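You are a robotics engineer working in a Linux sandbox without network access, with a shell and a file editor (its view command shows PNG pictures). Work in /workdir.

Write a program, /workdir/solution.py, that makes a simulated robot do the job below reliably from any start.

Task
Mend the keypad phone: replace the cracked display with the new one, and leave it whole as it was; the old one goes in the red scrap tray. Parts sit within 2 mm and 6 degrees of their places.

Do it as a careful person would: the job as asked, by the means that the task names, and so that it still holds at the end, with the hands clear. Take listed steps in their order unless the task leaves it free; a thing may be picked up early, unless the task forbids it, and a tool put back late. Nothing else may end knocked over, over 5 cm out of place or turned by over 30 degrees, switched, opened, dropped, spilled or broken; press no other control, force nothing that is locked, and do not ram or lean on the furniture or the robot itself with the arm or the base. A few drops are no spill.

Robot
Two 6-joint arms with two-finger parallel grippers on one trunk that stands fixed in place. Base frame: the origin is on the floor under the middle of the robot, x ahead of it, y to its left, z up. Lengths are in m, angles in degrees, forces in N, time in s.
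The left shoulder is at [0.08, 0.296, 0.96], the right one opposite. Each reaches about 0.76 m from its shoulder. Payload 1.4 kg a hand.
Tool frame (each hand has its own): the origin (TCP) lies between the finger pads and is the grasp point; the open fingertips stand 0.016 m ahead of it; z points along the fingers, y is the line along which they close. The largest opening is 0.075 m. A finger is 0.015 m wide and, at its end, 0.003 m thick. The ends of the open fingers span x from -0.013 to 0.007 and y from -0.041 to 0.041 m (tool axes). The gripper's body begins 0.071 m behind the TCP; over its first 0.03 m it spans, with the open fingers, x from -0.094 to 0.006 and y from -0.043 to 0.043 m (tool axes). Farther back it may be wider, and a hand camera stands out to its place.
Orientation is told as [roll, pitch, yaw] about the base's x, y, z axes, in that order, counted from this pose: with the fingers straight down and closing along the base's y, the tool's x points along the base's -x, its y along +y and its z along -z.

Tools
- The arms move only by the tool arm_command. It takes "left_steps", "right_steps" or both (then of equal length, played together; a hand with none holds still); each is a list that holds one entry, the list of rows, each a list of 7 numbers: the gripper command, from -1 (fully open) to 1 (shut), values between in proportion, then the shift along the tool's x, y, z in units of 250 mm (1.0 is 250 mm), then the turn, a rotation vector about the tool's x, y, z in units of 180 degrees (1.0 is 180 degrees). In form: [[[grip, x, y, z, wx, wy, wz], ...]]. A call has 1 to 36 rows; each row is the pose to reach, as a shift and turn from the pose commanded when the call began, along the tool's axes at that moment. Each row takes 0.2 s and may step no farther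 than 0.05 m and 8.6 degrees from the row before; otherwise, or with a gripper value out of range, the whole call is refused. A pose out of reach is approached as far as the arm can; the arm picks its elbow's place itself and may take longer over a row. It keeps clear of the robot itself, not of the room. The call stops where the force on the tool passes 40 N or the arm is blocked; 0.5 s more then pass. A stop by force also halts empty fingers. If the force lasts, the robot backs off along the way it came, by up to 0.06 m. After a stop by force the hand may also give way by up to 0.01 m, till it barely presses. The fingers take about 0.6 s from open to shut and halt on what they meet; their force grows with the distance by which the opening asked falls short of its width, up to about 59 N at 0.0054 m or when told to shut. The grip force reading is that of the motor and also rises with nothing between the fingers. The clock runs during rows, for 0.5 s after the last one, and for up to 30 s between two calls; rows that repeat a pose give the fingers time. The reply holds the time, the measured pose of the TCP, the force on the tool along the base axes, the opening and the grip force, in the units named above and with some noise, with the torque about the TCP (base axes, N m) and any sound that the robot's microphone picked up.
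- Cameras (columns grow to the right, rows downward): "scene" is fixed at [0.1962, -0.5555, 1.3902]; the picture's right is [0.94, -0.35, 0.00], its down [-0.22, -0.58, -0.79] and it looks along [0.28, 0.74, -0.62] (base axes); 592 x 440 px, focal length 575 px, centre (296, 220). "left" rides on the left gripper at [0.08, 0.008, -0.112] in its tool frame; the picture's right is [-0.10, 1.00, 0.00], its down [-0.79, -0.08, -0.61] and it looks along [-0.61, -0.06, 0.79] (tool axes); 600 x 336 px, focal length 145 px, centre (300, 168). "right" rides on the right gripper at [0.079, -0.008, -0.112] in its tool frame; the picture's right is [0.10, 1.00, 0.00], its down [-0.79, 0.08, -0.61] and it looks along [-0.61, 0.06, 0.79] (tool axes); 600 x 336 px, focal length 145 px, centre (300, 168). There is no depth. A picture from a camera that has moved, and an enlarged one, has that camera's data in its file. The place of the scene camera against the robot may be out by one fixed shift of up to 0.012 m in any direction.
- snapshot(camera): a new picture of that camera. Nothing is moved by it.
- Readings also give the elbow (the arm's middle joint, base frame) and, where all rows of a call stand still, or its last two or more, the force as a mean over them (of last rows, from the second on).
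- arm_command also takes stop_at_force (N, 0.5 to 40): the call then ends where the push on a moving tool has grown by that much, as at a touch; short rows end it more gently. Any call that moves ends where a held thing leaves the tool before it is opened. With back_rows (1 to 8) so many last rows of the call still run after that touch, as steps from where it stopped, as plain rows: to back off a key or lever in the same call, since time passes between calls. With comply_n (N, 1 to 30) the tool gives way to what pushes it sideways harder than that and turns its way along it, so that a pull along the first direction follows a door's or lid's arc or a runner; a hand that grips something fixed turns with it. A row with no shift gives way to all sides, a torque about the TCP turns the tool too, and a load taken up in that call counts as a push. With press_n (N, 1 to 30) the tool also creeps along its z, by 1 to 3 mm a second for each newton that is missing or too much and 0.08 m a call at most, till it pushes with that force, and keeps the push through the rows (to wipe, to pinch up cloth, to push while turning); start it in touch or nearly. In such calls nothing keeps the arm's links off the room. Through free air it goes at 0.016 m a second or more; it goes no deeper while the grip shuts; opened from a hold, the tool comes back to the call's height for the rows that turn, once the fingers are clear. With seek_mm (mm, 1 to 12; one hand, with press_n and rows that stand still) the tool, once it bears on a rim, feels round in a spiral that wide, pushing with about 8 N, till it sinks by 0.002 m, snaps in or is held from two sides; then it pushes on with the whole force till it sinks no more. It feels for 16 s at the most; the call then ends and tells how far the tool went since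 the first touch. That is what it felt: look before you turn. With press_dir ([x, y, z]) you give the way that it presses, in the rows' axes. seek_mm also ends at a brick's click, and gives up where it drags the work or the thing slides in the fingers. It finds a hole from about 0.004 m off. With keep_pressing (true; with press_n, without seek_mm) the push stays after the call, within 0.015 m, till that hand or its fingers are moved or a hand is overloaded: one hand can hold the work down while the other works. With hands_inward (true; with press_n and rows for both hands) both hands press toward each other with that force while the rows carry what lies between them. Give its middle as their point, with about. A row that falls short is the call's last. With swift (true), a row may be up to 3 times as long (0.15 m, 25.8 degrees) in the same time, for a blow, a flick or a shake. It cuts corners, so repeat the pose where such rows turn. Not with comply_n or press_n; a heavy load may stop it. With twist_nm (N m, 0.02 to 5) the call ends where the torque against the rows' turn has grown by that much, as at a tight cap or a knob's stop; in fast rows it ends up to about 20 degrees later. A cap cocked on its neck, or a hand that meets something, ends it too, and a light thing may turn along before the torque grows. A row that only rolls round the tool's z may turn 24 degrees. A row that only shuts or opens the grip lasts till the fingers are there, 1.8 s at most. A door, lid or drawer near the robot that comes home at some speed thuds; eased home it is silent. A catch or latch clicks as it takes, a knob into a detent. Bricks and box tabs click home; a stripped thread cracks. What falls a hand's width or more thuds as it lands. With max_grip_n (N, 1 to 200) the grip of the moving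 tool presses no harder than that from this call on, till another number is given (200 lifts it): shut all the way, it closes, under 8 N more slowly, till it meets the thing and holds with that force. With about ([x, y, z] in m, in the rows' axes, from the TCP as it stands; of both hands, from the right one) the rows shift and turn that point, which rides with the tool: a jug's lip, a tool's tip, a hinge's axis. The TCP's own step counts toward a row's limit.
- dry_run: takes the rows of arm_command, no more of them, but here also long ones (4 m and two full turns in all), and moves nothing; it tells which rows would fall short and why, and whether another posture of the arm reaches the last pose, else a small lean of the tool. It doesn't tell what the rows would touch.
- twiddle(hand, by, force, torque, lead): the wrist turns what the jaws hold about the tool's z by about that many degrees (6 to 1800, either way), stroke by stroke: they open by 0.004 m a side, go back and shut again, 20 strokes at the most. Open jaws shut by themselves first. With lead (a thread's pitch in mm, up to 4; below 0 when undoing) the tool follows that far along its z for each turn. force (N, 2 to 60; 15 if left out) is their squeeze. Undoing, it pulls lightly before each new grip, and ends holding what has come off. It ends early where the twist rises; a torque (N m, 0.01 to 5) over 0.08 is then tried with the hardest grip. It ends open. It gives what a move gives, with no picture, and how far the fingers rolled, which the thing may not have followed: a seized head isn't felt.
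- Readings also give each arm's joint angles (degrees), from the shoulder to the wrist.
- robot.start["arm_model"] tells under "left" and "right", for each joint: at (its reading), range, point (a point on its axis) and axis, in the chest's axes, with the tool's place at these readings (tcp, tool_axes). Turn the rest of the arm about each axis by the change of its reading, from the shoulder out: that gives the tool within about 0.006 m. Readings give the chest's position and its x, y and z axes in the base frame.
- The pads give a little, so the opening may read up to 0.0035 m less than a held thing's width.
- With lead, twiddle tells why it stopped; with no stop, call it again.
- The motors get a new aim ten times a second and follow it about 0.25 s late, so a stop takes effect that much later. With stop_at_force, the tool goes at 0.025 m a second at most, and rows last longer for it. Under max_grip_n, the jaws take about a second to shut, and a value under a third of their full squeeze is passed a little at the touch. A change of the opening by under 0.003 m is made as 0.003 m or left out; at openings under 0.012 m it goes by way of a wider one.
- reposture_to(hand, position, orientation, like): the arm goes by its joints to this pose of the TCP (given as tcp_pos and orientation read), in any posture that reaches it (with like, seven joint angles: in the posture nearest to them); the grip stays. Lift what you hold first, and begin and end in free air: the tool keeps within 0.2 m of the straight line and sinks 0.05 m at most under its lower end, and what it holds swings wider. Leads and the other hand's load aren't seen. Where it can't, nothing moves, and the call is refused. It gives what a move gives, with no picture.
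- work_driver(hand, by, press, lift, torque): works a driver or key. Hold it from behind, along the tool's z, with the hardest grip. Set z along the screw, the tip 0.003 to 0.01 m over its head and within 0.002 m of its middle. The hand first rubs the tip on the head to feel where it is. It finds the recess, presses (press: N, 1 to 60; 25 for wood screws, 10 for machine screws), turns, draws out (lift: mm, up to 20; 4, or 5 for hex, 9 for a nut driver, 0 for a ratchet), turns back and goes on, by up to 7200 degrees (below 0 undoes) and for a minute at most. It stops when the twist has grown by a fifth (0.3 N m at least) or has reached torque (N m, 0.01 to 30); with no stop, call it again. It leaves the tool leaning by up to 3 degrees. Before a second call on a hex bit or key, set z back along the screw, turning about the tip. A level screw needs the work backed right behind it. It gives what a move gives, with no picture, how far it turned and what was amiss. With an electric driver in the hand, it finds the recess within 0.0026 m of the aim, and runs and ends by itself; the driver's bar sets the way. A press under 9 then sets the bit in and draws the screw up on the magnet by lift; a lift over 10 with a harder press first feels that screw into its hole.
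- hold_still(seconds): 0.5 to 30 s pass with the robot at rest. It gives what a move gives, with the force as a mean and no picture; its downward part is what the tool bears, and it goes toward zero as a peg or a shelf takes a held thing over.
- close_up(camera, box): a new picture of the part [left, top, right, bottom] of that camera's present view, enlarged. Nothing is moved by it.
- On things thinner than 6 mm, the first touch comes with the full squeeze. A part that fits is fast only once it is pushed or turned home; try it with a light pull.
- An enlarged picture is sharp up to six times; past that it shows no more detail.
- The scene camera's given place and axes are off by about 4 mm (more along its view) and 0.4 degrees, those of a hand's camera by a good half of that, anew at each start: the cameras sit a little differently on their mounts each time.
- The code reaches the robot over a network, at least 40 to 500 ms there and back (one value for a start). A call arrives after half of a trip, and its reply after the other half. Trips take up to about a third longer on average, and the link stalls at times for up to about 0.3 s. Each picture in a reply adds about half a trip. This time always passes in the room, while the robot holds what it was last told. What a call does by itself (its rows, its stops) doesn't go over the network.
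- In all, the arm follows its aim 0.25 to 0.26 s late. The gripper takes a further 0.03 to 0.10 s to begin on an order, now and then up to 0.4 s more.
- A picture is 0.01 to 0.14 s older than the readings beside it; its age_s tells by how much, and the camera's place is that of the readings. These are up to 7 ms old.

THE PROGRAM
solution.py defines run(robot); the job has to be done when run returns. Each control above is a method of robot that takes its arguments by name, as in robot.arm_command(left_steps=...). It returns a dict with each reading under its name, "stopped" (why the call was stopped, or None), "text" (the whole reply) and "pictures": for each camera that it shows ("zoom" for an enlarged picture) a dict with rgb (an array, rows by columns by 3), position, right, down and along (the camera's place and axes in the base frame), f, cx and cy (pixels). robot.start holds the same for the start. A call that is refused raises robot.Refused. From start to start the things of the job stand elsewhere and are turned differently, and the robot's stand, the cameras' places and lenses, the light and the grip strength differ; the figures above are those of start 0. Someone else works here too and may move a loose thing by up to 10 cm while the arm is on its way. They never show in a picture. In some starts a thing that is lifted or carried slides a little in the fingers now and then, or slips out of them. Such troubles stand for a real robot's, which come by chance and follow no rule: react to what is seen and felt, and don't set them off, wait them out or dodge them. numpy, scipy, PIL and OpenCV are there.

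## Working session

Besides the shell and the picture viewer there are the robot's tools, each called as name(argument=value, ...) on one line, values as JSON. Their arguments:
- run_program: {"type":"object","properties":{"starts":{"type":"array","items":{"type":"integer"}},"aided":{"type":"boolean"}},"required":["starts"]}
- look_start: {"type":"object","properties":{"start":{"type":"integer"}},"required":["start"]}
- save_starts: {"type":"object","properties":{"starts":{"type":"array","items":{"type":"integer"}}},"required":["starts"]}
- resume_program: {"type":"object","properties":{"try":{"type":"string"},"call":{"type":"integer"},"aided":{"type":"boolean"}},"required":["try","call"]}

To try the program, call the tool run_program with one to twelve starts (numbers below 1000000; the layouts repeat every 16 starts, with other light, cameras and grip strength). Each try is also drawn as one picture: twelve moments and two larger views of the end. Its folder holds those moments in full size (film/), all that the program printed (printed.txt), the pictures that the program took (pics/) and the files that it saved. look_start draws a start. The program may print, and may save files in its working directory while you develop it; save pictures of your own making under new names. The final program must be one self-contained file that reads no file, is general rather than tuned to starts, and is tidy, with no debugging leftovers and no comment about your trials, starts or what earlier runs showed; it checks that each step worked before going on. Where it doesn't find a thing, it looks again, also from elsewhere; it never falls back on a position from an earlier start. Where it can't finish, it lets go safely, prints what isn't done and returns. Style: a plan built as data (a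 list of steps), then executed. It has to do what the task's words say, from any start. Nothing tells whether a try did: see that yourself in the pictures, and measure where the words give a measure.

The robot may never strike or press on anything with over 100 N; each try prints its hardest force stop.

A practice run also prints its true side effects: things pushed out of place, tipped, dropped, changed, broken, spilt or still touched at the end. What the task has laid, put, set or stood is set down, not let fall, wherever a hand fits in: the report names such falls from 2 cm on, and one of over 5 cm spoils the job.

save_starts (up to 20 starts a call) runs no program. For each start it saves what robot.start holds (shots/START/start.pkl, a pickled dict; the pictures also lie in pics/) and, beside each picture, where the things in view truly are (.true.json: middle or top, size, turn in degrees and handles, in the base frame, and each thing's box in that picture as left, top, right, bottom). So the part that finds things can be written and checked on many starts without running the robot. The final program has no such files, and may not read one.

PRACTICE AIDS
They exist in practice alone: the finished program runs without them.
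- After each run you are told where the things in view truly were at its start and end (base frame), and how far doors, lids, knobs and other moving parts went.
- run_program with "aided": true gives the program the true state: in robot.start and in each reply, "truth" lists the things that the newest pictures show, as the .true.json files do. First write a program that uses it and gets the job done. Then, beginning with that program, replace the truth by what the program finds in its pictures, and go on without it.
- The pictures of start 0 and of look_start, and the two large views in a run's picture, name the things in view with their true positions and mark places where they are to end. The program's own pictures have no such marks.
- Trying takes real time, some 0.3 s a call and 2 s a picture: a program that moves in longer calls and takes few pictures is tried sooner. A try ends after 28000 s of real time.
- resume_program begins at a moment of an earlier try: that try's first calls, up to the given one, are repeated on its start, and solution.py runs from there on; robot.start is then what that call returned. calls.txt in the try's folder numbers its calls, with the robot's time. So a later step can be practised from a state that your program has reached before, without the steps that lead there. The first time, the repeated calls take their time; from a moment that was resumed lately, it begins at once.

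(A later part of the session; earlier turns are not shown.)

```bash
cd /workdir && cat src/d_job.py | head -520
```

```text
# ---------------------------------------------------------------- the workbench

TABLE_HEIGHTS = (740, 700, 780)     # where the table top is looked for, in the base frame
CLEAR = 49                          # above this height nothing on the bench is in the way
BEHIND = 70                         # behind this line the leaflet stands and leans back
DETOUR = 20                         # the strain that is worth putting a part down on its way


class Thing:
    """A thing on the bench. Its origin is in the middle of its underside.

    seat: its place in the phone; hold: how far above its underside the fingertips take it;
    rim: how far above the seat it meets the phone; snaps: whether it is a push fit;
    give: its width in the fingers as a share of its own; rests: the heights at which it may lie;
    twofold: whether it looks the same turned round.
    """

    def __init__(self, name, solids, seat=None, width=0, hold=0, rim=0, squeeze=30,
                 snaps=False, give=1, rests=(0,), twofold=False):
        self.name, self.solids, self.corners = name, solids, corners(solids)
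        self.seat = self.pose = None if seat is None else frame(seat)
        self.width, self.hold, self.rim, self.squeeze = width, hold, rim, squeeze
        self.snaps, self.rests, self.twofold = snaps, rests, twofold
        self.squeezed = [solid.moved(np.diag([1, give, 1, 1])) for solid in solids]
        self.opening = min(WIDE_OPEN, width + 18)
        self.height = self.corners[:, 2].max()

    @property
    def seated(self):
        return self.seat is not None and self.pose is self.seat

    def footprint(self, pose):
        """The box of the table that it and the fingers round it take up."""
        x, y = np.abs(self.corners[:, :2]).max(0)
        if self.width:
            x, y = max(x, 20), self.opening / 2 + 6
        points = apply(pose, np.array([[s * x, t * y, 0] for s in BOTH for t in BOTH]))
        return np.array([points[:, 0].min(), points[:, 0].max(), points[:, 1].min(), points[:, 1].max()])


def make_things():
    guard = dict(width=58, hold=4, rim=11.5, snaps=True, twofold=True)
    display = dict(seat=(-24, 0, 29), width=33, rim=2, squeeze=20, twofold=True)
    things = [
        Thing('jig', jig_model(), (0, 0, 0)),
        Thing('body', body_model(), (0, 0, 20.6)),
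        Thing('cracked display', display_model(), hold=3.6, **display),
        Thing('new display', display_model(), hold=2.8, rests=(13, 0, 3), **display),
        Thing('retainer', retainer_model(), (-24, 0, 29), width=39, hold=2.8, rim=5, snaps=True),
        Thing('keypad', keypad_model(), (25, 0, 30.6), width=34, hold=4, rim=2, squeeze=10, give=.98),
        Thing('cover', cover_model(), (0, 0, 29), width=52, hold=3.2, rim=4, snaps=True),
        Thing('top guard', guard_model(), (-53, 0, 26.6), **guard),
        Thing('bottom guard', guard_model(), (53, 0, 26.6), **guard),
        Thing('tray', tray_model(), twofold=True),
        Thing('board', board_model(), twofold=True)]
    things = {thing.name: thing for thing in things}
    things['new display'].pose = None
    return things


def overlap(a, b, margin):
    return a[0] < b[1] + margin and b[0] < a[1] + margin and a[2] < b[3] + margin and b[2] < a[3] + margin


class Bench:
    """What is known of the things on the table, and the skills that change it."""

    def __init__(self, robot):
        self.robot = robot
        self.arms = [Arm(robot, 'left'), Arm(robot, 'right')]
        self.things = make_things()
        self.held = None            # the thing in the working hand
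        self.grasp = None           # its pose in the tool frame
        self.lost = None            # a thing that is not where it was thought to be
        self.blocked = None         # the points round the jig that are not bare table
        self.spots = {}             # the place kept on the table for each part

    # ---- looking

    def scene(self, *without):
        """Everything else that the working camera may see."""
        arm, view = self.arm, self.arm.view()
        scene = [(TABLE, view), (finger_model(arm.width), inv(arm.eye))]
        for thing in self.things.values():
            if thing.pose is not None and thing not in without:
                pose = inv(arm.eye) @ self.grasp if thing is self.held else view @ thing.pose
                scene.append((thing.solids, pose))
        return scene

    def seated(self):
        return [thing for thing in self.things.values() if thing.seated and thing is not self.held]

    def assembly(self, *things):
        return [solid.moved(thing.seat) for thing in things for solid in thing.solids]

    def calibrate(self):
        """Find the camera's place on the hand from the open fingers."""
        arm = self.arm
        picture = arm.look(apply(arm.tool(), np.array([[7, -45, 18], [7, 45, 18], [0, 0, -15]])), (5, 5))
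        backdrop = [([Solid(centred(5000, 5000), 1000, 1001, 'backdrop', edges='')], np.eye(4))]
        fingers, ahead = finger_model(arm.width), frame((0, 0, 150))
        facing = inv(ahead) @ inv(arm.eye)
        guess = align(picture, [solid.moved(facing) for solid in fingers], ahead, backdrop, 6) @ facing
        fit = Fit(picture, fingers, guess, backdrop, (3, 3, 3, .1, .1, .1), (12, 12, 8, 5, 3, 2))
        self.robot.note('fit', 'fingers', fit, inv(arm.eye))  #dev
        print('  eye', F(twist(inv(fit.pose))), round(fit.quality, 2))  #dev
        if fit.quality > .6:
            arm.eye = inv(fit.pose)
        return fit.quality > .6

    def see_jig(self, picture, span=0, least=.6):
        """Correct the working arm by the jig and the parts seated in it. Tells if they were seen."""
        things = self.seated()
        solids, others, guess = self.assembly(*things), self.scene(*things), self.arm.view()
        if span:
            guess = align(picture, solids, guess, others, span, 6)
            fit = Fit(picture, solids, guess, others, (20, 20, 20, 5, 5, 5), (12, 12, 8, 8, 5, 3, 2, 2))
        else:
            fit = Fit(picture, solids, guess, others, (3, 3, 3, 1.5, 1.5, 1.5))
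        self.robot.note('fit', 'jig', fit, self.arm.view(), self.state())  #dev
        self.quality = fit.quality  #dev
        seen = fit.quality > least and fit.count > 60
        if seen:
            self.arm.correct(fit, np.eye(4))
        return seen or (not span and self.see_jig(picture, 15))

    def state(self):  #dev
        return dict(poses={n: t.pose for n, t in self.things.items()}, seated=[n for n, t in self.things.items() if t.seated], held=self.held and self.held.name, grasp=self.grasp, eye=self.arm.eye, width=self.arm.width, view=self.arm.view(), side=self.arm.side)  #dev

    def see_loose(self, thing, guess, span, turn):
        """Look for a thing near a guessed pose. If it is there, note where."""
        arm = self.arm
        margin = np.array([[s * span, t * span, 0] for s in BOTH for t in BOTH])
        picture = arm.look(apply(guess, (thing.corners + margin[:, None]).reshape(-1, 3)), (1.8, 6))
        others = self.scene(thing)
        fits = []
        for yaw in np.arange(min(0, 15 - turn), max(1, turn), 30):
            pose = align(picture, thing.solids, arm.view() @ guess @ flat(0, 0, 0, yaw), others,
                         span, min(turn, 15))
            fits.append(Fit(picture, thing.solids, pose, others, (5, 5, 3, 1.5, 1.5, 5), (12, 8, 5, 3, 2, 2)))
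        fit = max(fits, key=lambda fit: fit.quality * fit.count)
        self.robot.note('fit', 'loose ' + thing.name, fit, arm.view() @ guess, self.state())  #dev
        found = inv(arm.view()) @ fit.pose
        self.quality = fit.quality  #dev
        if fit.quality < .58 or fit.count < 40 or found[2, 2] < .99 or abs(gap(guess, found)[2]) > 8:
            print('    not seen', thing.name, round(fit.quality, 2), fit.count, F(gap(guess, found)))  #dev
            return False
        thing.pose = arm.correct(fit, flat(*found[:2, 3], guess[2, 3], heading(found)), loose=True)
        return True

    def see_held(self, picture):
        """Follow the held thing in the fingers, where it may slide and rock."""
        arm, thing = self.arm, self.held
        others, leeway = self.scene(thing), (1.5, .4, 1.5, .4, 2, .4)
        fit = Fit(picture, thing.squeezed, inv(arm.eye) @ self.grasp, others, leeway)
        if fit.quality < .72:
            print('    held wide', round(fit.quality, 2))  #dev
            for x, z, pitch in itertools.product((-5, 0, 5), (0, 3), (-12, 0, 12)):
                guess = inv(arm.eye) @ frame((x, 0, z)) @ self.grasp @ frame(turn=(0, pitch, 0))
                other = Fit(picture, thing.squeezed, guess, others, (3, .4, 3, .4, 6, .4), (12, 8, 5, 3, 2, 2))
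                if other.quality > fit.quality + .05 and other.count > .8 * fit.count:
                    fit = other
        self.robot.note('fit', 'held ' + thing.name, fit, inv(arm.eye) @ self.grasp, self.state())  #dev
        self.hquality = fit.quality  #dev
        if fit.quality > .45:
            self.grasp = arm.eye @ fit.pose
        thing.pose = arm.tool() @ self.grasp
        return fit.quality > .45

    def inspect_held(self):
        """A close look at the held thing alone."""
        before = self.grasp  #dev
        picture = self.arm.look(apply(self.arm.tool() @ self.grasp, 1.2 * self.held.corners), (3, 6))
        seen = self.see_held(picture)
        print('   held', F(twist(inv(before) @ self.grasp)), round(self.hquality, 2))  #dev
        return seen

    def watch_seat(self, thing, zoom=3.2):
        """One look at a part's seat, for the arm's true place and for what it holds."""
        picture = self.arm.look(apply(thing.seat, 1.1 * thing.corners), (2.6, zoom))
        if not self.see_jig(picture):
            print('    jig not seen', round(self.quality, 2))  #dev
        if self.held and not self.see_held(picture):
            print('    held not seen', round(self.hquality, 2))  #dev
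        return picture

    def see_on_phone(self, thing):
        """Measure how a part lies on the phone."""
        arm, guess, thing.pose = self.arm, thing.pose, thing.pose.copy()
        picture, others = self.watch_seat(thing, 4.5), self.scene(thing)
        guess = arm.view() @ guess
        fit = Fit(picture, thing.solids, guess, others, (2, 2, 2, 2, 2, 2))
        if fit.quality < .7:
            guess = align(picture, thing.solids, guess, others, 12, 15)
            other = Fit(picture, thing.solids, guess, others, (4, 4, 4, 8, 8, 8), (12, 12, 8, 5, 3, 2, 2))
            fit = max(fit, other, key=lambda fit: fit.quality)
        self.robot.note('fit', 'on phone ' + thing.name, fit, guess, self.state())  #dev
        print('   on phone', F(gap(thing.seat, inv(arm.view()) @ fit.pose)), round(fit.quality, 2))  #dev
        if fit.quality > .6:
            thing.pose = inv(arm.view()) @ fit.pose
            ray = thing.pose[:3, 3] - inv(arm.view())[:3, 3]
            thing.pose[:3, 3] += ray / ray[2] * max(0, thing.seat[2, 3] - thing.pose[2, 3])
        return fit.quality > .6

    def locate(self, thing):
        """Check that a thing is still where it was last seen."""
        if thing.seated:
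            self.watch_seat(thing)
        elif not (self.see_on_phone(thing) if thing.pose[2, 3] > 20 else
                  self.see_loose(thing, thing.pose, 8, 5) or self.see_loose(thing, thing.pose, 25, 15)):
            self.lost = thing
            raise Trouble('the %s was not where it had been' % thing.name)

    def gaze_at(self, point, distance, aside=0):
        """Bring the camera to look at a point from the arm's side of it."""
        arm = self.arm
        out = point[:2] - apply(arm.base(), arm.chain.points[0])[:2]
        turn = np.degrees(np.arctan2(out[1], out[0])) + aside
        for tilt in range(0, 50, 5):
            pose = hand_pose((0, 0, 0), turn, tilt)
            ray = (frame(turn=(0, 0, turn)) @ frame(turn=(0, -15 - tilt, 0)))[:3, 2]
            pose[:3, 3] += point + distance * ray - (pose @ arm.eye)[:3, 3]
            angles = arm.angles_for(pose)
            if angles is not None and angles[2] > 50:
                self.travel(pose, None if self.held else WIDE_OPEN)
                return True
        return False

    def snapshot(self):
        return Picture(self.robot.snapshot(camera=self.arm.side)['pictures'][self.arm.side])

    def take_bearings(self):
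        """Calibrate the working arm's camera and place by a look at the jig."""
        arm = self.arm
        for aside in (0, 30, -30):
            if self.gaze_at(np.array([0, -40 * (aside != 0), 30]), 230, aside):
                arm.calibrated = arm.calibrated or self.calibrate()
                picture = arm.look(1.2 * self.things['jig'].corners)
                if self.see_jig(picture, 30) and self.see_jig(picture) and arm.calibrated:
                    return
        raise Trouble('the hand camera could not make out the jig')

    def search(self, thing, around, radius):
        """Look for a loose thing round a point, from several sides if need be."""
        before, thing.pose = thing.pose, None
        ahead = 0 if before is None else heading(before)
        box = np.repeat(around[:2], 2) + radius * np.array([-1, 1, -1, 1])
        twins = [other.pose for other in self.things.values()
                 if other.pose is not None and other.width == thing.width > 0]
        for aside, distance in ((0, 300), (40, 260), (-40, 260), (0, 380)):
            if not self.gaze_at(np.r_[around[:2], 0], distance, aside):
                continue
            self.see_jig(self.arm.look(self.things['jig'].corners))
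            picture = self.arm.look(np.array([[x, y, 0] for x in box[:2] for y in box[2:]]), (1, 3))
            turn = 90 if thing.twofold else 180
            for rest in thing.rests:
                for pose in sightings(picture, self.arm.view(), thing.solids, rest, box,
                                      range(-turn, turn, 10), 'teal' if rest else 'table'):
                    if all(np.linalg.norm(gap(pose, twin)[:2]) > 12 for twin in twins):
                        if self.see_loose(thing, flat(*pose[:3, 3], ahead), 12, turn):
                            print('  found', thing.name, F(twist(thing.pose)), round(self.quality, 2))  #dev
                            return
        thing.pose = before
        raise Trouble('the %s was not found' % thing.name)

    def map_table(self):
        """Note which of the table round the jig is bare."""
        bare = False
        for x in (170, 0, -170):
            self.gaze_at(np.array([x, -70, 0]), 320)
            self.see_jig(self.arm.look(self.things['jig'].corners))
            picture = self.snapshot()
            image, points, pixels = from_above(picture, self.arm.view(), (-350, 350, -240, 60), 0, 3)
            image = cv2.GaussianBlur(image, (0, 0), .8)
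            near = picture.holds(pixels) & (np.abs(points[..., :2] - [x, -70]).max(2) < 200)
            off = np.abs(image - np.median(image[near], axis=0))
            rough = cv2.morphologyEx(image, cv2.MORPH_GRADIENT, np.ones((3, 3)))
            plain = (near & (off[..., 0] < .7) & (np.hypot(off[..., 1], off[..., 2]) < .14)
                     & (rough < [.07, .035, .035]).all(2))
            _, labels, sizes, _ = cv2.connectedComponentsWithStats(plain.astype(np.uint8), connectivity=4)
            bare = bare | (plain & (sizes[labels, cv2.CC_STAT_AREA] > 800))
            self.robot.note('map', plain, bare, self.arm.view())  #dev
        self.blocked = points[cv2.dilate(bare.astype(np.uint8), np.ones((3, 3))) == 0][:, :2]

    # ---- planning

    def grasps(self, thing):
        """The ways to hold a part: (arm, tool pose in the part's frame, cost)."""
        for tilt in sorted(range(-25, 36, 5), key=abs):
            lean, depth = np.radians(tilt), thing.height - thing.hold
            tips = np.array([np.tan(lean) * depth / 2, 0, thing.hold + 5.5 * abs(np.sin(lean))])
            for arm in self.arms:
                for turn in (0, 180):
                    cost = abs(tilt) * (.5 if depth > 8 else 1) + 3 * (arm is not self.arm)
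                    yield arm, flat(0, 0, 0, turn) @ hand_pose(tips, 0, tilt), cost

    def strain(self, arm, tool):
        """How ill an arm takes a pose and the way up from it; infinite if it cannot."""
        hand = apply(tool, HAND)
        if (hand @ [0, 1, -.5]).max() > BEHIND or hand[:, 2].min() < CLEAR:
            return np.inf
        elbows = []
        for height in (CLEAR + 15 - (tool @ TIPS)[2, 3], -10):
            angles = arm.angles_for(raised(tool, height))
            if angles is None or abs(angles[5]) > 112 or angles[2] < 32:
                return np.inf
            elbows.append(angles[2])
        return np.interp(min(elbows), (32, 42, 62), (20, 8, 0))

    def grasps_at(self, thing, pose):
        """The ways in which a part can be held at a pose, the easiest first: (cost, arm, tool)."""
        ways = [(cost + self.strain(arm, pose @ tool), arm, tool) for arm, tool, cost in self.grasps(thing)]
        return sorted((way for way in ways if way[0] < np.inf), key=lambda way: way[0])

    def easiest(self, ways, pose):
        """The one of these ways that is the easiest if it has to do at another pose as well."""
        best = (np.inf, None, None)
        for cost, arm, tool in ways:
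            if cost < best[0]:
                best = min(best, (cost + self.strain(arm, pose @ tool), arm, tool), key=lambda way: way[0])
        return best

    def ways_to_carry(self, thing):
        if thing is self.held:
            return [(0, self.arm, inv(self.grasp))]
        return self.grasps_at(thing, thing.pose)

    def direct(self, thing, goal):
        """Whether a part had best go to a pose without being put down on the way."""
        ways = self.ways_to_carry(thing)
        ends = max((end[0][0] for end in (ways, self.grasps_at(thing, goal)) if end), default=0)
        return self.easiest(ways, goal)[0] < ends + DETOUR

    def place_in_tray(self, thing):
        """The middle of the tray's floor, turned to suit the arms."""
        def cost(place):
            afresh = [way[0] + 2 * DETOUR for way in self.grasps_at(thing, place)]
            return min([self.easiest(ways, place)[0]] + afresh)

        ways = self.ways_to_carry(thing)
        return min((self.things['tray'].pose @ flat(0, 0, 4, yaw) for yaw in range(0, 180, 30)), key=cost)

    def is_free(self, thing, spot):
        """Whether there is room at a spot of the table for a part and the fingers."""
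        taken = [other.footprint(other.pose) for other in self.things.values()
                 if other is not thing and other.pose is not None]
        taken += [self.things[name].footprint(kept) for name, kept in self.spots.items()
                  if name != thing.name]
        box = thing.footprint(spot)
        if any(overlap(box, other, 5) for other in taken):
            return False
        return ((self.blocked > box[::2]) & (self.blocked < box[1::2])).all(1).sum() < 12

    def spot_for(self, thing, goal=None):
        """A spot kept for a part, easy to reach from where it is and, if given, from its goal."""
        legs = [self.ways_to_carry(thing)] + ([] if goal is None else [self.grasps_at(thing, goal)])
        spot = self.spots.get(thing.name)
        if spot is not None and self.is_free(thing, spot) and self.easiest(legs[0], spot)[1]:
            return spot
        near = (thing.pose if goal is None else (thing.pose + goal) / 2)[:2, 3]
        step, yaws = (10, [0]) if goal is None else (20, [0, 45, -45, 90])
        points = itertools.product(range(-280, 281, step), range(-160, 1, step), yaws)
        floor, best = sum(leg[0][0] for leg in legs if leg), (np.inf, None)
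        for x, y, yaw in sorted(points, key=lambda point: np.linalg.norm(point[:2] - near)):
            spot, cost = flat(x, y, 0, yaw), np.linalg.norm((x, y) - near) / 25
            if cost + floor < best[0] and self.is_free(thing, spot):
                cost += sum(self.easiest(leg[:12], spot)[0] for leg in legs)
                if cost < best[0]:
                    best = (cost, spot)
        if best[1] is None:
            raise Trouble('there is no room to put the %s down' % thing.name)
        self.spots[thing.name] = best[1]
        print('  spot', thing.name, self.easiest(legs[0], best[1])[1].side, F(best[1][:2, 3]), round(heading(best[1])), F(best[0] - floor))  #dev
        return best[1]

    # ---- moving

    def travel(self, goal, opening=None):
        """Go to a pose, clear of everything on the bench."""
        arm = self.arm
        points = np.array([TIPS[:3, 3]]) if self.held is None else apply(self.grasp, self.held.corners)

        def cleared(pose):
            return raised(pose, max(0, CLEAR - apply(pose, points)[:, 2].min()))

        here = arm.tool()
        way = [cleared(here), cleared(goal), goal]
        for pose, last, pace in zip(way, [here] + way, (15, 30, 15)):
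            if np.abs(gap(last, pose)).max() > 3:
                self.checked(arm.move(pose, pace))
            if opening is not None:
                arm.opening = opening

    def checked(self, stopped):
        thing = self.held
        if thing is not None and self.arm.width < thing.width - 4.5:
            thing.pose, self.held, self.lost = self.arm.tool() @ self.grasp, None, thing
            raise Trouble('the %s slipped out of the fingers' % thing.name)
        if stopped:
            raise Trouble('the arm was stopped')

    def come_down(self, goal, look, limits):
        """Lower the hand to a pose, again and again, till its fingertips are seen to be there."""
        arm, trim = self.arm, np.zeros(3)
        for attempt in range(7):
            if attempt:
                self.checked(arm.move(raised(frame(trim) @ goal(), 8), 6))
            aim = goal()
            self.checked(arm.move(frame(trim) @ aim, 3))
            miss = gap(aim @ TIPS, arm.tool() @ TIPS)
            print('     try', F(miss))  #dev
            trim = np.clip(trim - .3 * miss[:3], -2, 2)
            if (np.abs(miss) < 1.5 * np.array(limits)).all():
                look()
                miss = gap(goal() @ TIPS, arm.tool() @ TIPS)
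                print('     at ', F(miss), round(self.quality, 2))  #dev
                if (np.abs(miss) < limits).all():
                    return
        if np.abs(miss[:3]).max() > 4:
            raise Trouble('the hand could not get there')

    def rest(self, arm):
        """Take an arm out of the way, to its own side."""
        if (arm.tool() @ TIPS)[2, 3] < CLEAR + 20:
            arm.move(raised(arm.tool(), 40))
        shoulder = arm.chain.points[0]
        arm.move(arm.base() @ hand_pose((270, shoulder[1] * 1.2, 930)))

    def use(self, arm):
        if arm is not self.arm:
            self.rest(self.arm)
            if not arm.calibrated:
                arm.state[12:16] = self.arm.state[12:16]
            self.arm = arm
            self.take_bearings()

    def pick(self, thing, tool):
        """Grip a part and lift it."""
        arm, depth = self.arm, thing.height - thing.hold
        self.travel(raised(thing.pose @ tool, 45), thing.opening)
        self.locate(thing)
        self.checked(arm.move(raised(thing.pose @ tool, 14), 10))
        self.locate(thing)
        self.come_down(lambda: thing.pose @ tool, lambda: self.locate(thing),
                       (2, 2, np.clip(.35 * depth, .5, 1.2), 2, 2, 2))
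        arm.sounds = ''
        arm.grip(0, rows=7, max_grip_n=thing.squeeze)
        miss = gap(thing.pose @ tool @ TIPS, arm.tool() @ TIPS)
        print('   grip', F(arm.width), F(miss))  #dev
        if not -3.5 < arm.width - thing.width < 1.2 or miss[2] > .7 * depth:
            if arm.width > thing.width + 1.2 and miss[2] > -.5:
                thing.hold += .4
            arm.grip(thing.opening)
            raise Trouble('the fingers missed the %s' % thing.name)
        self.held, self.grasp = thing, inv(tool) @ frame(-(inv(thing.pose)[:3, :3] @ miss[:3]) * [1, 0, 1])
        seated, aim, height = thing.seated, arm.aim, arm.tool()[2, 3]
        forces = []  #dev
        for lift in range(6, 85, 5):
            self.checked(arm.send([raised(aim, lift)] * 2))
            forces.append(arm.force[2])  #dev
            if arm.tool()[2, 3] > height + 4:
                break
        print('   pull', F(min(forces)), lift, arm.sounds)  #dev
        self.travel(raised(thing.pose @ tool, CLEAR - thing.pose[2, 3]))
        self.inspect_held()
        if seated:
            self.watch_seat(self.things['body'])
            if self.quality < .7: print('   BODY?', round(self.quality, 2))  #dev

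    def let_go(self):
        arm, thing = self.arm, self.held
        arm.relax()
        thing.pose, self.held = arm.tool() @ self.grasp, None
        arm.grip(thing.opening)
        self.checked(arm.move(raised(arm.tool(), 25), 6))

    def set_down(self, place):
        """Lower the held thing till it bears on what is under it, and let it go."""
        arm, thing = self.arm, self.held
        self.travel(raised(place @ inv(self.grasp), CLEAR - place[2, 3]))
        self.inspect_held()
        goal = place @ inv(self.grasp)
        self.checked(arm.move(raised(goal, 12), 10))
        self.checked(arm.move(raised(goal, -2), 3))
        for _ in range(6):
            height = arm.tool()[2, 3]
            self.checked(arm.send([raised(arm.aim, -2), raised(arm.aim, -4)]))
            if height - arm.tool()[2, 3] < 1:
                break
        print('   down', _, F(gap(goal, arm.tool())), F(arm.force))  #dev
        self.let_go()
        thing.pose = flat(*thing.pose[:2, 3], place[2, 3], heading(thing.pose))
        self.locate(thing)

    def offer(self, feel):
        """Lower the held part lightly onto its seat. Tells if it has dropped in."""
        arm, thing = self.arm, self.held
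        self.checked(arm.move(raised(thing.seat @ inv(self.grasp), thing.rim + 10), 6))
        self.watch_seat(thing)
        self.come_down(lambda: raised(thing.seat @ inv(self.grasp), thing.rim + 2.5),
                       lambda: self.watch_seat(thing), (.9, .9, 2, 1, 1, 1))
        if feel:
            arm.press(8, 3, seek_mm=2)
            self.checked(None)
        else:
            self.checked(arm.send([raised(arm.aim, -depth) for depth in np.arange(3, thing.rim + 17, 3)]))
        self.watch_seat(thing)
        miss = gap(thing.seat, thing.pose)
        print('   offered', F(miss), round(self.quality, 2), round(self.hquality, 2), F(arm.force[2]))  #dev
        return np.abs(miss[:2]).max() < 1.3 and miss[2] < (2.6 if thing.snaps else 1.4)

    def insert(self):
        """Put the held part into its seat."""
        arm, thing = self.arm, self.held
        self.travel(raised(thing.seat @ inv(self.grasp), CLEAR - thing.seat[2, 3] + 3))
        self.watch_seat(thing)
        arm.sounds, force = '', 22
        for attempt in range(8):
            if self.offer(feel=attempt == 5) and 'snap' not in arm.sounds:
```

```bash
cd /workdir && cat src/d_job.py | sed -n '520,700p'; cat dev.py
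```

```text
            if self.offer(feel=attempt == 5) and 'snap' not in arm.sounds:
                if not thing.snaps:
                    break
                before = self.grasp  #dev
                arm.press(force, 22)
                self.checked(None)
                self.watch_seat(thing)
                print('   pressed', F(gap(thing.seat, thing.pose)), 'slip', F(twist(inv(before) @ self.grasp)))  #dev
                force = 30
            if 'snap' in arm.sounds:
                break
        else:
            raise Trouble('the %s would not go into its seat' % thing.name)
        self.let_go()
        if thing.snaps:
            thing.pose = thing.seat
        if not self.see_on_phone(thing):
            self.lost = thing
        miss = np.abs(gap(thing.seat, thing.pose))
        if self.lost or miss[:3].max() > 1.2 or miss[3:].max() > 3:
            raise Trouble('the %s did not go home' % thing.name)
        thing.pose = thing.seat

    def bring(self, thing, goal, detour=True):
        """Get a part into a hand that can take it to a pose, by way of the table if need be."""
        if detour and not self.direct(thing, goal):
            spot = self.spot_for(thing, goal)
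            self.bring(thing, spot, detour=False)
            self.set_down(spot)
        cost, arm, tool = self.easiest(self.ways_to_carry(thing), goal)
        if arm is None:
            raise Trouble('the %s is out of reach' % thing.name)
        if thing is not self.held:
            print('  carry', thing.name, arm.side, F(twist(tool @ DOWN)[3:]), F(cost))  #dev
            self.use(arm)
            self.pick(thing, tool)

    def recover(self):
        """Get the hand up and away from whatever went wrong, and find what has gone astray."""
        arm = self.arm
        arm.settle()
        if self.held is None and arm.opening == 0:
            arm.grip(min(WIDE_OPEN, arm.width + 15))
        self.travel(raised(arm.tool(), 15))
        if self.lost is not None:
            self.search(self.lost, self.lost.pose[:3, 3], 130)
            self.lost = None

    # ---- the steps of the plan

    def find_phone(self):
        """Search the table for the phone, and move the arm's frame to its jig."""
        arm, phone = self.arm, self.assembly(*self.seated())
        self.rest(self.arms[1])
        for x, y in ((430, 100), (480, -80), (480, 280), (330, 100)):
            if not self.gaze_at(np.array([x, y, TABLE_HEIGHTS[0]]), 340):
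                continue
            picture, start = self.snapshot(), copy.deepcopy((arm.state, arm.doubt))
            for height in TABLE_HEIGHTS:
                for pose in sightings(picture, arm.view(), phone, height, (200, 700, y - 300, y + 300),
                                      range(0, 360, 15), count=3, grain=3):
                    arm.state[12:16] = np.r_[inv(pose)[:3, 3], heading(inv(pose))]
                    arm.doubt[12:16, 12:16] = np.diag([100, 100, 10, 10]) ** 2
                    if self.see_jig(arm.look(1.2 * corners(phone)), 20, least=.7):
                        return
                    arm.state, arm.doubt = copy.deepcopy(start)
        raise Trouble('the phone was not found')

    def find(self, name, *beside):
        """Find a thing near another one, or in a direction from it."""
        anchor, *shift = beside
        self.search(self.things[name], self.things[anchor].pose[:2, 3] + shift, 150)

    def make_room(self):
        """Keep a spot on the table for every part that will have to be put down."""
        self.map_table()
        self.arms[1].state[12:16] = self.arm.state[12:16]
        old, new = self.things['cracked display'], self.things['new display']
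        for thing, goal in ((old, self.place_in_tray(old)), (new, new.seat)):
            if not self.direct(thing, goal):
                self.spot_for(thing, goal)
        for name in ('cover', 'bottom guard', 'keypad', 'top guard', 'retainer'):
            self.spot_for(self.things[name])

    def take_off(self, name):
        thing = self.things[name]
        if thing is self.held or thing.pose[2, 3] > 0:
            spot = self.spot_for(thing)
            self.bring(thing, spot, detour=False)
            self.set_down(spot)

    def scrap(self, name):
        thing, tray = self.things[name], self.things['tray']
        if thing is self.held or np.abs(gap(tray.pose, thing.pose)[:2]).max() > 30:
            self.bring(thing, self.place_in_tray(thing))
            self.travel(raised(self.place_in_tray(thing), CLEAR - 4) @ inv(self.grasp))
            self.locate(tray)
            self.set_down(self.place_in_tray(thing))
        self.spots.pop(name, None)

    def put_on(self, name):
        self.bring(self.things[name], self.things[name].seat)
        self.insert()
        self.spots.pop(name, None)

    def finish(self):
        self.rest(self.arm)

    def give_up(self):
        """Put down what is held and take the hand away, as far as that can be done."""
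        for action in (self.arm.settle, lambda: self.held and self.set_down(self.spot_for(self.held)),
                       lambda: self.rest(self.arm)):
            try:
                action()
            except (Trouble, self.robot.Refused) as trouble:
                print('While giving up:', trouble)


PLAN = [
    ('find_phone',),
    ('take_bearings',),
    ('find', 'board', 'jig', -170, -40),
    ('find', 'new display', 'board', 0, 0),
    ('find', 'tray', 'jig', 280, 0),
    ('make_room',),
    ('take_off', 'top guard'),
    ('take_off', 'bottom guard'),
    ('take_off', 'cover'),
    ('take_off', 'keypad'),
    ('take_off', 'retainer'),
    ('scrap', 'cracked display'),
    ('put_on', 'new display'),
    ('put_on', 'retainer'),
    ('put_on', 'keypad'),
    ('put_on', 'cover'),
    ('put_on', 'top guard'),
    ('put_on', 'bottom guard'),
    ('finish',),
]


def run(robot):
    robot = Log(robot)  #dev
    bench = Bench(robot)
    try:
        for number, (action, *names) in enumerate(PLAN):
            for attempt in range(3):
                print(action, *names, robot.n, robot.last['clock'], round(time.process_time()))  #dev
                try:
                    if attempt:
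                        bench.recover()
                    getattr(bench, action)(*names)
                    break
                except (Trouble, robot.Refused) as trouble:
                    print('TROUBLE', robot.n, trouble)
            else:
                bench.give_up()
                print('Not done:', '; '.join(' '.join(map(str, step[:2])) for step in PLAN[number:]))
                return
    finally:
        robot.save()  #dev
import pickle, time
np.set_printoptions(suppress=True, linewidth=200, precision=2)
class Log:
    def __init__(s, robot): s.r = robot; s.start = robot.start; s.log = []; s.Refused = robot.Refused; s.last = robot.start; s.n = 0
    def __getattr__(s, n):
        f = getattr(s.r, n)
        def g(**kw):
            r = f(**kw); s.log.append((n, kw, r)); s.n += 1
            if 'clock' in r: s.last = r
            return r
        return g
    def note(s, *x): s.log.append(('note', tuple(dict(vars(v)) if isinstance(v, Fit) else copy.deepcopy(v) for v in x), None))
    def save(s): pickle.dump((s.start, s.log), open('log.pkl', 'wb'))
def F(v): return ' '.join(f'{x:5.1f}' for x in np.atleast_1d(v))

import builtins
_lines = []
def print(*a):
    line = ' '.join(str(x) for x in a); _lines.append(line)
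    if line.startswith(('TROUBLE', 'Not', 'finish', 'Done')): builtins.print(line)
def _save(s):
    open('dev.txt', 'w').write('\n'.join(_lines) + '\n')
    for n, kw, r in s.log:
        for p in (r or {}).get('pictures', {}).values():
            if isinstance(p.get('rgb'), np.ndarray): p.pop('rgb')
    pickle.dump((s.start, s.log), open('log.pkl', 'wb'))
Log.save = _save
```

```bash
cd /workdir && cat src/a_vision.py src/b_models.py
```

```text
"""Replace the cracked display of the keypad phone.

Lengths are in mm and angles in degrees. Poses are 4 x 4 matrices in the frame of the repair jig:
its origin is on the table under the middle of the phone, x points to the keypad and z up.
Things are located by fitting solid models to the colour borders in the hand cameras' pictures.
"""
import copy
import itertools

import cv2
import numpy as np
from scipy.spatial.transform import Rotation


class Trouble(Exception):
    """A step did not go as planned."""


# ---------------------------------------------------------------- geometry

def frame(shift=(0, 0, 0), turn=(0, 0, 0)):
    pose = np.eye(4)
    pose[:3, :3] = Rotation.from_rotvec(turn, degrees=True).as_matrix()
    pose[:3, 3] = shift
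    return pose


def inv(pose):
    return np.linalg.inv(pose)


def apply(pose, points):
    return points @ pose[:3, :3].T + pose[:3, 3]


def twist(pose):
    return np.r_[pose[:3, 3], Rotation.from_matrix(pose[:3, :3]).as_rotvec(degrees=True)]


def gap(a, b):
    """Shift and turn from pose a to pose b, along the axes that both are given in."""
    turn = Rotation.from_matrix(b[:3, :3] @ a[:3, :3].T).as_rotvec(degrees=True)
    return np.r_[b[:3, 3] - a[:3, 3], turn]


def raised(pose, height):
    return frame((0, 0, height)) @ pose


def heading(pose):
    return np.degrees(np.arctan2(pose[1, 0], pose[0, 0]))


def flat(x, y, z, yaw=0):
    return frame((x, y, z), (0, 0, yaw))


# ---------------------------------------------------------------- solid models

COLOURS = dict(  # red, green, blue, how far the log brightness may vary, and if unusual, the hue
    table=(150, 120, 85, .3), plate=(180, 185, 195, .25), plate_side=(115, 105, 100, .4),
    orange=(170, 80, 45, .25), orange_side=(105, 42, 18, .3), black=(42, 43, 45, .3),
    blue=(48, 68, 125, .35), yellow=(175, 130, 20, .35), white=(200, 202, 205, .25),
    red=(180, 55, 48, .3), red_side=(135, 33, 28, .3), green=(60, 145, 80, .3),
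    glass=(30, 34, 42, .5), teal=(10, 135, 180, .3), finger=(52, 51, 50, .3),
    circuit=(50, 90, 72, .4), ivory=(200, 202, 190, .25), steel=(135, 143, 155, .45),
    steel_side=(100, 92, 78, .5), grey=(150, 153, 157, .35), backdrop=(150, 145, 135, .3, .5),
    unknown=(110, 110, 110, 9))
PAINTS = list(COLOURS)


def shade(rgb):
    """Log brightness, and two log colour ratios that shadows hardly change."""
    r, g, b = np.moveaxis(np.log(np.asarray(rgb, np.float32) + 20), -1, 0)
    return np.stack([(r + g + b) / 3, r - g, b - g], -1)


SHADES = shade([COLOURS[name][:3] for name in PAINTS])
SPREADS = np.array([np.diag(np.r_[colour[3], np.resize(colour[4:] or .035, 2)]) ** 2 + np.outer(hue, hue)
                    for colour, hue in zip(COLOURS.values(), SHADES * [0, .25, .25])])


def outline(box, z, radii):
    (x0, x1), (y0, y1) = sorted(box[:2]), sorted(box[2:])
    points = []
    for k, (x, y, dx, dy) in enumerate([(x1, y1, -1, -1), (x0, y1, 1, -1),
                                        (x0, y0, 1, 1), (x1, y0, -1, 1)]):
        for a in np.radians(90 * k + np.linspace(0, 90, 5 if radii[k] else 1)):
            points.append([x + radii[k] * (dx + np.cos(a)), y + radii[k] * (dy + np.sin(a)), z])
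    return np.array(points)


class Solid:
    """A block over the box (x0, x1, y0, y1) that may taper to another box at its top.

    `edges` names those that are looked for: t(op), b(ottom) and v(ertical).
    """

    def __init__(self, box, z0, z1, paint, radii=(0, 0, 0, 0), top=None, side=None, edges='tbv'):
        low, high = outline(box, z0, radii), outline(top or box, z1, radii)
        normals = np.cross(np.roll(low, -1, 0) - low, high - low)
        normals /= np.linalg.norm(normals, axis=1)[:, None]
        self.planes = np.vstack([[0, 0, 1, -z1], [0, 0, -1, z0],
                                 np.c_[normals, -(normals * low).sum(1)]])
        ends = dict(t=(high, np.roll(high, -1, 0)), b=(low, np.roll(low, -1, 0)), v=(low, high))
        self.edges = np.concatenate([np.zeros((0, 2, 3))] + [np.stack(ends[k], 1) for k in edges])
        side = side or (paint + '_side' if paint + '_side' in COLOURS else paint)
        self.paints = np.array([PAINTS.index(paint)] + [PAINTS.index(side)] * (len(low) + 1))
        self.corners = np.vstack([low, high])

    def moved(self, pose):
        other = copy.copy(self)
        other.corners, other.edges = apply(pose, self.corners), apply(pose, self.edges)
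        other.planes = self.planes @ inv(pose)
        return other


def corners(solids):
    return np.vstack([solid.corners for solid in solids])


def cast(scene, rays):
    """Depth and paint where the rays meet a scene of (solids, pose in the camera) pairs."""
    depth = np.full(len(rays), np.inf)
    paint = np.full(len(rays), PAINTS.index('unknown'))
    for solids, pose in scene:
        origin, ways = inv(pose)[:3, 3], rays @ pose[:3, :3]
        for solid in solids:
            seen = apply(pose, solid.corners)
            near = np.arange(len(rays))
            if seen[:, 2].min() > 1:
                span = seen[:, :2] / seen[:, 2:]
                near = near[((rays[:, :2] >= span.min(0)) & (rays[:, :2] <= span.max(0))).all(1)]
            slope = ways[near] @ solid.planes[:, :3].T + 1e-12
            reach = -(solid.planes[:, :3] @ origin + solid.planes[:, 3]) / slope
            entries = np.where(slope < 0, reach, -np.inf)
            entry, leave = entries.max(1), np.where(slope > 0, reach, np.inf).min(1)
            hit = (entry <= leave) & (entry > 0) & (entry < depth[near])
            depth[near[hit]] = entry[hit]
            paint[near[hit]] = solid.paints[entries.argmax(1)[hit]]
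    return depth, paint


# ---------------------------------------------------------------- seeing

class Picture:
    def __init__(self, data):
        self.rgb = data['rgb']  #dev
        self.smooth = cv2.GaussianBlur(data['rgb'].astype(np.float32), (0, 0), .7)
        self.size = np.array(self.smooth.shape[1::-1])
        self.focal, self.centre = data['f'], np.array([data['cx'], data['cy']]) - .5
        self.pose = frame(np.array(data['position']) * 1000)
        axes = np.array([data['right'], data['down'], data['along']]).T
        self.pose[:3, :3] = Rotation.from_matrix(axes).as_matrix()

    def project(self, points):
        return self.centre + self.focal * points[..., :2] / np.maximum(points[..., 2:], 10)

    def rays(self, pixels):
        return np.c_[(pixels - self.centre) / self.focal, np.ones(len(pixels))]

    def holds(self, pixels):
        return ((pixels > 3) & (pixels < self.size - 4)).all(-1)

    def sample(self, pixels):
        pixels = pixels.astype(np.float32)
        return cv2.remap(self.smooth, pixels[..., 0], pixels[..., 1], cv2.INTER_LINEAR,
                         borderMode=cv2.BORDER_REPLICATE)


class Borders:
    """Points on a model's edges at which a change of colour should show in the picture."""

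    def __init__(self, picture, solids, pose, others, spacing=5):
        self.picture = picture
        edges = np.concatenate([solid.edges for solid in solids])
        ends = picture.project(apply(pose, edges))
        counts = np.minimum(np.linalg.norm(ends[:, 1] - ends[:, 0], axis=1) / spacing + .5, 150)
        counts = counts.astype(int)
        edges = np.repeat(edges, counts, axis=0)
        shares = np.concatenate([(np.arange(n) + .5) / max(n, 1) for n in counts])
        self.ways = edges[:, 1] - edges[:, 0]
        self.points = edges[:, 0] + self.ways * shares[:, None]
        pixels, normals = self.in_picture(pose)
        beside = pixels + np.array([-2, -.05, .05, 2])[:, None, None] * normals
        depth, paint = cast([(solids, pose)] + others, picture.rays(beside.reshape(-1, 2)))
        depth, paint = depth.reshape(4, -1), paint.reshape(4, -1)
        step = SHADES[paint[3]] - SHADES[paint[0]]
        metric = np.linalg.inv(SPREADS[paint[0]] + SPREADS[paint[3]])
        own_depth = apply(pose, self.points)[:, 2]
        keep = (picture.holds(pixels) & (own_depth > 20) & (depth[1:3].min(0) > own_depth - .4)
                & (paint[0] == paint[1]) & (paint[2] == paint[3])
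                & (paint != PAINTS.index('unknown')).all(0)
                & (np.einsum('ni,nij,nj->n', step, metric, step) > 2))
        self.points, self.ways = self.points[keep], self.ways[keep]
        self.step, self.metric = step[keep], metric[keep]
        self.weights = np.einsum('nij,nj->ni', self.metric, self.step)

    def in_picture(self, pose):
        pixels = self.picture.project(apply(pose, self.points))
        along = self.picture.project(apply(pose, self.points + 1e-4 * self.ways)) - pixels
        along /= np.linalg.norm(along, axis=1)[:, None] + 1e-12
        return pixels, np.c_[-along[:, 1], along[:, 0]]

    def match(self, pose, reach):
        """For each point the nearest such change within reach: place, normal and strength."""
        pixels, normals = self.in_picture(pose)
        offsets = np.arange(-reach - 2, reach + 2.01, .5)
        lines = pixels[:, None] + offsets[:, None] * normals[:, None]
        along = (normals[:, ::-1] * [1, -1])[:, None]
        profile = sum(self.picture.sample(lines + k * along) for k in (-1.5, 0, 1.5)) / 3
        offsets = offsets[4:-4]
        slope = np.linalg.norm(profile[:, 5:-3] - profile[:, 3:-5], axis=2)
        step = shade(profile[:, 8:]) - shade(profile[:, :-8])
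        size = (self.weights * self.step).sum(1)[:, None]
        share = np.maximum(np.einsum('ntc,nc->nt', step, self.weights) / size, 0)
        likeness = share * np.sqrt(size / (((step @ self.metric) * step).sum(2) + 1e-6))
        peak = np.zeros_like(slope)
        peak[:, 1:-1] = (slope[:, 1:-1] >= slope[:, :-2]) & (slope[:, 1:-1] > slope[:, 2:])
        score = (peak * np.minimum(share / .4, 1 + .1 * np.minimum(share, 1))
                 * np.clip((likeness - .3) / .4, 0, 1) * np.minimum(slope / 5, 1))
        best = np.clip((score * np.exp(-.5 * (offsets / reach) ** 2)).argmax(1), 1, len(offsets) - 2)
        rows = np.arange(len(best))
        a, b, c = (slope[rows, best + k] for k in (-1, 0, 1))
        found = offsets[best] + .25 * np.clip((a - c) / np.minimum(a - 2 * b + c, -1e-6), -1, 1)
        strength = np.minimum(score[rows, best], 1)
        return pixels + found[:, None] * normals, normals, strength * (strength > .2)


class Fit:
    """A model's pose in the camera, refined from a guess that is good to about `leeway`.

    `quality` is the share of the expected borders that the picture bears out.
    """

    def __init__(self, picture, solids, guess, others, leeway, reaches=(8, 5, 3, 2, 2)):
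        self.pose, self.quality, self.count = guess, 0., 0
        prior = self.certainty = np.diag(np.array(leeway, float) ** -2)
        for reach in reaches:
            borders = Borders(picture, solids, self.pose, others)
            if len(borders.points) < 15:
                self.quality = 0.
                return
            goals, normals, strength = borders.match(self.pose, reach)
            for _ in range(4):
                seen = apply(self.pose, borders.points)
                miss = ((goals - picture.project(seen)) * normals).sum(1)
                push = np.c_[normals, -(normals * seen[:, :2]).sum(1) / seen[:, 2]]
                push = push * (picture.focal / seen[:, 2:]) @ self.pose[:3, :3]
                effect = np.c_[push, np.radians(np.cross(borders.points, push))]
                weight = strength / (1 + (3 * miss / reach) ** 2) ** 2 / 4
                self.certainty = effect.T @ (effect * weight[:, None]) + prior
                move = np.linalg.solve(self.certainty, effect.T @ (weight * miss)
                                       + prior @ twist(inv(self.pose) @ guess))
                self.pose = self.pose @ frame(move[:3], move[3:])
            borne_out = (strength > 0) & (np.abs(miss) < 1.2)
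            self.quality, self.count = borne_out.mean(), borne_out.sum()
            self.points, self.good = borders.points, borne_out  #dev


HUE_FIRST = np.float32([1, 6, 6])


def align(picture, solids, guess, others, span, turn=0):
    """The shift and turn of a guessed pose in its own plane that suits the picture best."""
    borders = Borders(picture, solids, guess, others, spacing=9)
    if len(borders.points) < 8:
        return guess
    blur = max(2, span / 12 * picture.focal / guess[2, 3] / 1.5)
    image = cv2.GaussianBlur(shade(picture.smooth), (0, 0), blur) * HUE_FIRST
    slopes = np.dstack([cv2.Sobel(image, -1, 1, 0), cv2.Sobel(image, -1, 0, 1)]) / 8
    slopes /= np.linalg.norm(slopes, axis=2, keepdims=True) + .08 / blur
    colour = borders.weights / HUE_FIRST
    colour /= np.linalg.norm(colour, axis=1)[:, None]
    x, y = np.meshgrid(*[np.linspace(-span, span, 25)] * 2)
    shifts = np.c_[x.ravel(), y.ravel(), np.zeros(x.size)]
    best = (-1, guess)
    for yaw in np.linspace(-turn, turn, 2 * int(np.ceil(turn / 2.5)) + 1):
        pose = guess @ flat(0, 0, 0, yaw)
        normals = borders.in_picture(pose)[1]
        wanted = np.c_[normals[:, :1] * colour, normals[:, 1:] * colour].astype(np.float32)
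        points = apply(pose, borders.points) + (shifts @ guess[:3, :3].T)[:, None]
        pixels = np.round(picture.project(points)).astype(int)
        inside = picture.holds(pixels)
        pixels[~inside] = 0
        agreement = np.einsum('snc,nc->sn', slopes[pixels[..., 1], pixels[..., 0]], wanted)
        scores = (np.maximum(agreement, 0) ** 2 * inside).mean(1)
        if scores.max() > best[0]:
            best = (scores.max(), guess @ flat(*shifts[scores.argmax()], yaw))
    return best[1]


def from_above(picture, view, box, height, grain):
    """The level plane at that height as a map of shades, its points, and their pixels."""
    x, y = np.meshgrid(np.arange(box[0], box[1], grain), np.arange(box[2], box[3], grain))
    points = np.dstack([x, y, np.full(x.shape, height)])
    pixels = picture.project(apply(view, points))
    return shade(picture.sample(pixels)), points, pixels


def sightings(picture, view, solids, foot, box, yaws, ground='table', count=3, grain=2.):
    """The upright poses in a box of the table at which the picture looks most like a model."""
    def softened(shades):
        return cv2.GaussianBlur(np.float32(shades * [1, 3, 3]), (0, 0), 1)

    extent = corners(solids)
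    top, radius = extent[:, 2].max(), np.linalg.norm(extent[:, :2], axis=1).max() + 6
    slant = inv(view)[:3, 3] - [np.mean(box[:2]), np.mean(box[2:]), foot]
    shear = np.eye(4)
    shear[:2, 2:] = np.outer(slant[:2] / slant[2], [-1, top])
    steps = np.arange(-int(radius / grain), int(radius / grain) + 1) * grain
    wider = np.array(box) + [-radius, radius, -radius, radius]
    image, points, _ = from_above(picture, view, wider, foot + top, grain)
    tint = image - SHADES[PAINTS.index('table')]
    bare = (np.abs(tint) < [.6, .2, .2]).all(2)
    image = softened(image - (np.median(tint[bare], axis=0) if bare.mean() > .1 else 0))
    found, far = [], frame((0, 0, 5000), (180, 0, 0))
    floor = [Solid(centred(900, 900), -5, 0, ground, edges='')]
    for yaw in yaws:
        seen = [solid.moved(shear @ flat(0, 0, 0, yaw)) for solid in solids]
        size = np.abs(corners(seen)[:, :2]).max(0) + 3
        x, y = np.meshgrid(steps[np.abs(steps) <= size[0]], steps[np.abs(steps) <= size[1]])
        rays = np.c_[x.ravel() / 5000, -y.ravel() / 5000, np.ones(x.size)]
        pattern = softened(SHADES[cast([(seen + floor, far)], rays)[1].reshape(x.shape)])
        contrast = ((pattern - SHADES[PAINTS.index(ground)] * [1, 3, 3]) ** 2).sum()
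        scores = 1 - cv2.matchTemplate(image, pattern, cv2.TM_SQDIFF) / contrast
        scores = np.float32(scores)
        for _ in range(count):
            row, column = np.unravel_index(scores.argmax(), scores.shape)
            place = points[row + x.shape[0] // 2, column + x.shape[1] // 2]
            found.append((scores[row, column], flat(place[0], place[1], foot, yaw)))
            cv2.circle(scores, (int(column), int(row)), int(radius / grain / 2), -1, -1)
    chosen = []
    for score, pose in sorted(found, key=lambda entry: -entry[0]):
        apart = all(np.linalg.norm(gap(pose, other)[:2]) > radius / 2 for other in chosen)
        if score > .2 and apart and len(chosen) < count:
            chosen.append(pose)
            print('     sighting', round(float(score), 2), np.round(pose[:2, 3]), round(heading(pose)))  #dev
    return chosen
# ---------------------------------------------------------------- the things

BOTH = (-1, 1)
TABLE = [Solid((-900, 900, -900, 900), -5, 0, 'table', edges='')]


def centred(x, y):
    return -x, x, -y, y


def jig_model():
    solids = [Solid(centred(88, 43), 0, 8, 'plate', [6] * 4, edges='t'),
              Solid((-30, 30, -41.5, -34), 8, 8.05, 'unknown', edges=''),
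              Solid(centred(55, 16), 8, 20.6, 'unknown', edges='')]
    for s in BOTH:
        solids += [Solid((s * 28, s * 40, t * 27.6, t * 33.5), 8, 23.8, 'orange') for t in BOTH]
        solids += [Solid((s * 67, s * 72.5, -13, 13), 8, 23.8, 'orange'),
                   Solid((s * 65.1, s * 67, -13, 13), 8, 23.8, 'unknown', edges='')]
    return solids


def body_model():
    solids = [Solid(centred(65, 26), 0, 8.4, 'black', [7] * 4),
              Solid(centred(60.2, 22.15), 8, 8.42, 'circuit', edges='t'),
              Solid((9.1, 48.2, -19.1, 19.1), 8.4, 10, 'ivory', edges='t'),
              Solid((-58.6, -51.6, -7.4, 7.4), 8.4, 12, 'plate', side='unknown', edges='t'),
              Solid((48.3, 49.6, -19.3, 19.3), 8.4, 11.5, 'black', top=(49.4, 49.6, -19.3, 19.3))]
    for s in BOTH:
        solids += [Solid((-43.35, -4.65, s * 16.85, s * 18), 8.4, 10.2, 'ivory',
                         top=(-43.35, -4.65, s * 17.25, s * 18)),
                   Solid((s * 19.35 - 24, s * 20.5 - 24, -16.85, 16.85), 8.4, 10.2, 'ivory',
                         top=(s * 19.75 - 24, s * 20.5 - 24, -16.85, 16.85)),
                   Solid((1.7, 48.3, s * 19.3, s * 20.6), 8.4, 11.5, 'black',
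                         top=(1.7, 48.3, s * 20.4, s * 20.6))]
    return solids


def display_model():
    return [Solid(centred(19, 16.5), 0, 5, 'ivory'),
            Solid(centred(17.5, 15), 4.9, 5.02, 'glass', edges='t')]


def retainer_model():
    solids = [Solid((22.2, 31.3, -10, 10), 0, 1.6, 'steel', edges='t')]
    for s in BOTH:
        solids += [Solid((-22.2, 22.2, s * 15.15, s * 19.7), 6, 7, 'steel', edges='t'),
                   Solid((s * 17.1, s * 22.2, -15.15, 15.15), 6, 7, 'steel', edges='t'),
                   Solid((-22.2, 22.2, s * 18.7, s * 19.7), 0, 6, 'unknown', edges=''),
                   Solid((s * 21.2, s * 22.2, -19.7, 19.7), 0, 6, 'unknown', edges='')]
    return solids


def keypad_model():
    solids = [Solid(centred(23, 19), 0, 1.6, 'grey'), Solid(centred(21, 17), 1.6, 9.2, 'black')]
    for row, x in enumerate(np.arange(-2, 3) * 8.34):
        for y, paint in zip((-11.15, 0, 11.15), ['white'] * 3 if row else ['green', 'white', 'red']):
            solids.append(Solid((x - 3.72, x + 3.72, y - 5.12, y + 5.12), 9.2, 9.22, paint, edges='t'))
    return solids


def cover_model():
    low, high = 7.6, 9.2
    solids = [Solid((-6.5, 2.8, -26, 26), low, high, 'blue', top=(-6.5, 2.8, -25, 25))]
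    for s, end, radii in ((-1, -42.5, (0, 7, 7, 0)), (1, 47.3, (7, 0, 0, 7))):
        solids += [Solid((end + s * 2, s * 65, -26, 26), 0, low, 'blue', radii),
                   Solid((end, s * 65, -26, 26), low, high, 'blue', radii, (end, s * 64, -25, 25)),
                   Solid((-44.5, 49.3, s * 24, s * 26), 0, low, 'blue')]
        for x0, x1, y in ((-42.5, -6.5, 15.5), (2.8, 47.3, 17.75)):
            solids.append(Solid((x0, x1, s * y, s * 26), low, high, 'blue', top=(x0, x1, s * y, s * 25)))
    return solids


def guard_model():
    return ([Solid(centred(4.5, 29.1), 11.6, 13.3, 'yellow'),
             Solid(centred(4.5, 29.1), 13.3, 13.6, 'yellow', top=centred(4.2, 28.8))]
            + [Solid((-4.5, 4.5, s * 26.3, s * 29.1), 0, 11.6, 'yellow') for s in BOTH])


def tray_model():
    solids = [Solid(centred(55, 45), 0, 4, 'red', edges='')]
    for s in BOTH:
        solids += [Solid((-54, 54, s * 45, s * 50), 0, 22, 'red', edges='tb'),
                   Solid((s * 55, s * 60, -44, 44), 0, 22, 'red', edges='tb')]
        solids += [Solid((s * 54, s * 60, t * 44, t * 50), 0, 22, 'unknown', edges='') for t in BOTH]
    return solids


def board_model():
    return [Solid(centred(45, 40), 0, 3, 'teal')]


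def finger_model(opening):
    sections = [(16, -4, 7, 0, 2.75), (1.8, -16.9, 7, 0, 5.26),
                (-11.5, -24.4, 7.1, 0, 7.55), (-45, -44.5, 7.2, .3, 21.4)]
    solids = []
    for s in BOTH:
        cuts = [(z, (x0, x1, s * (opening / 2 + y0), s * (opening / 2 + y1)))
                for z, x0, x1, y0, y1 in sections]
        solids += [Solid(box, z0, z1, 'finger', top=top, edges='tv')
                   for (z1, top), (z0, box) in zip(cuts, cuts[1:])]
    return solids
```

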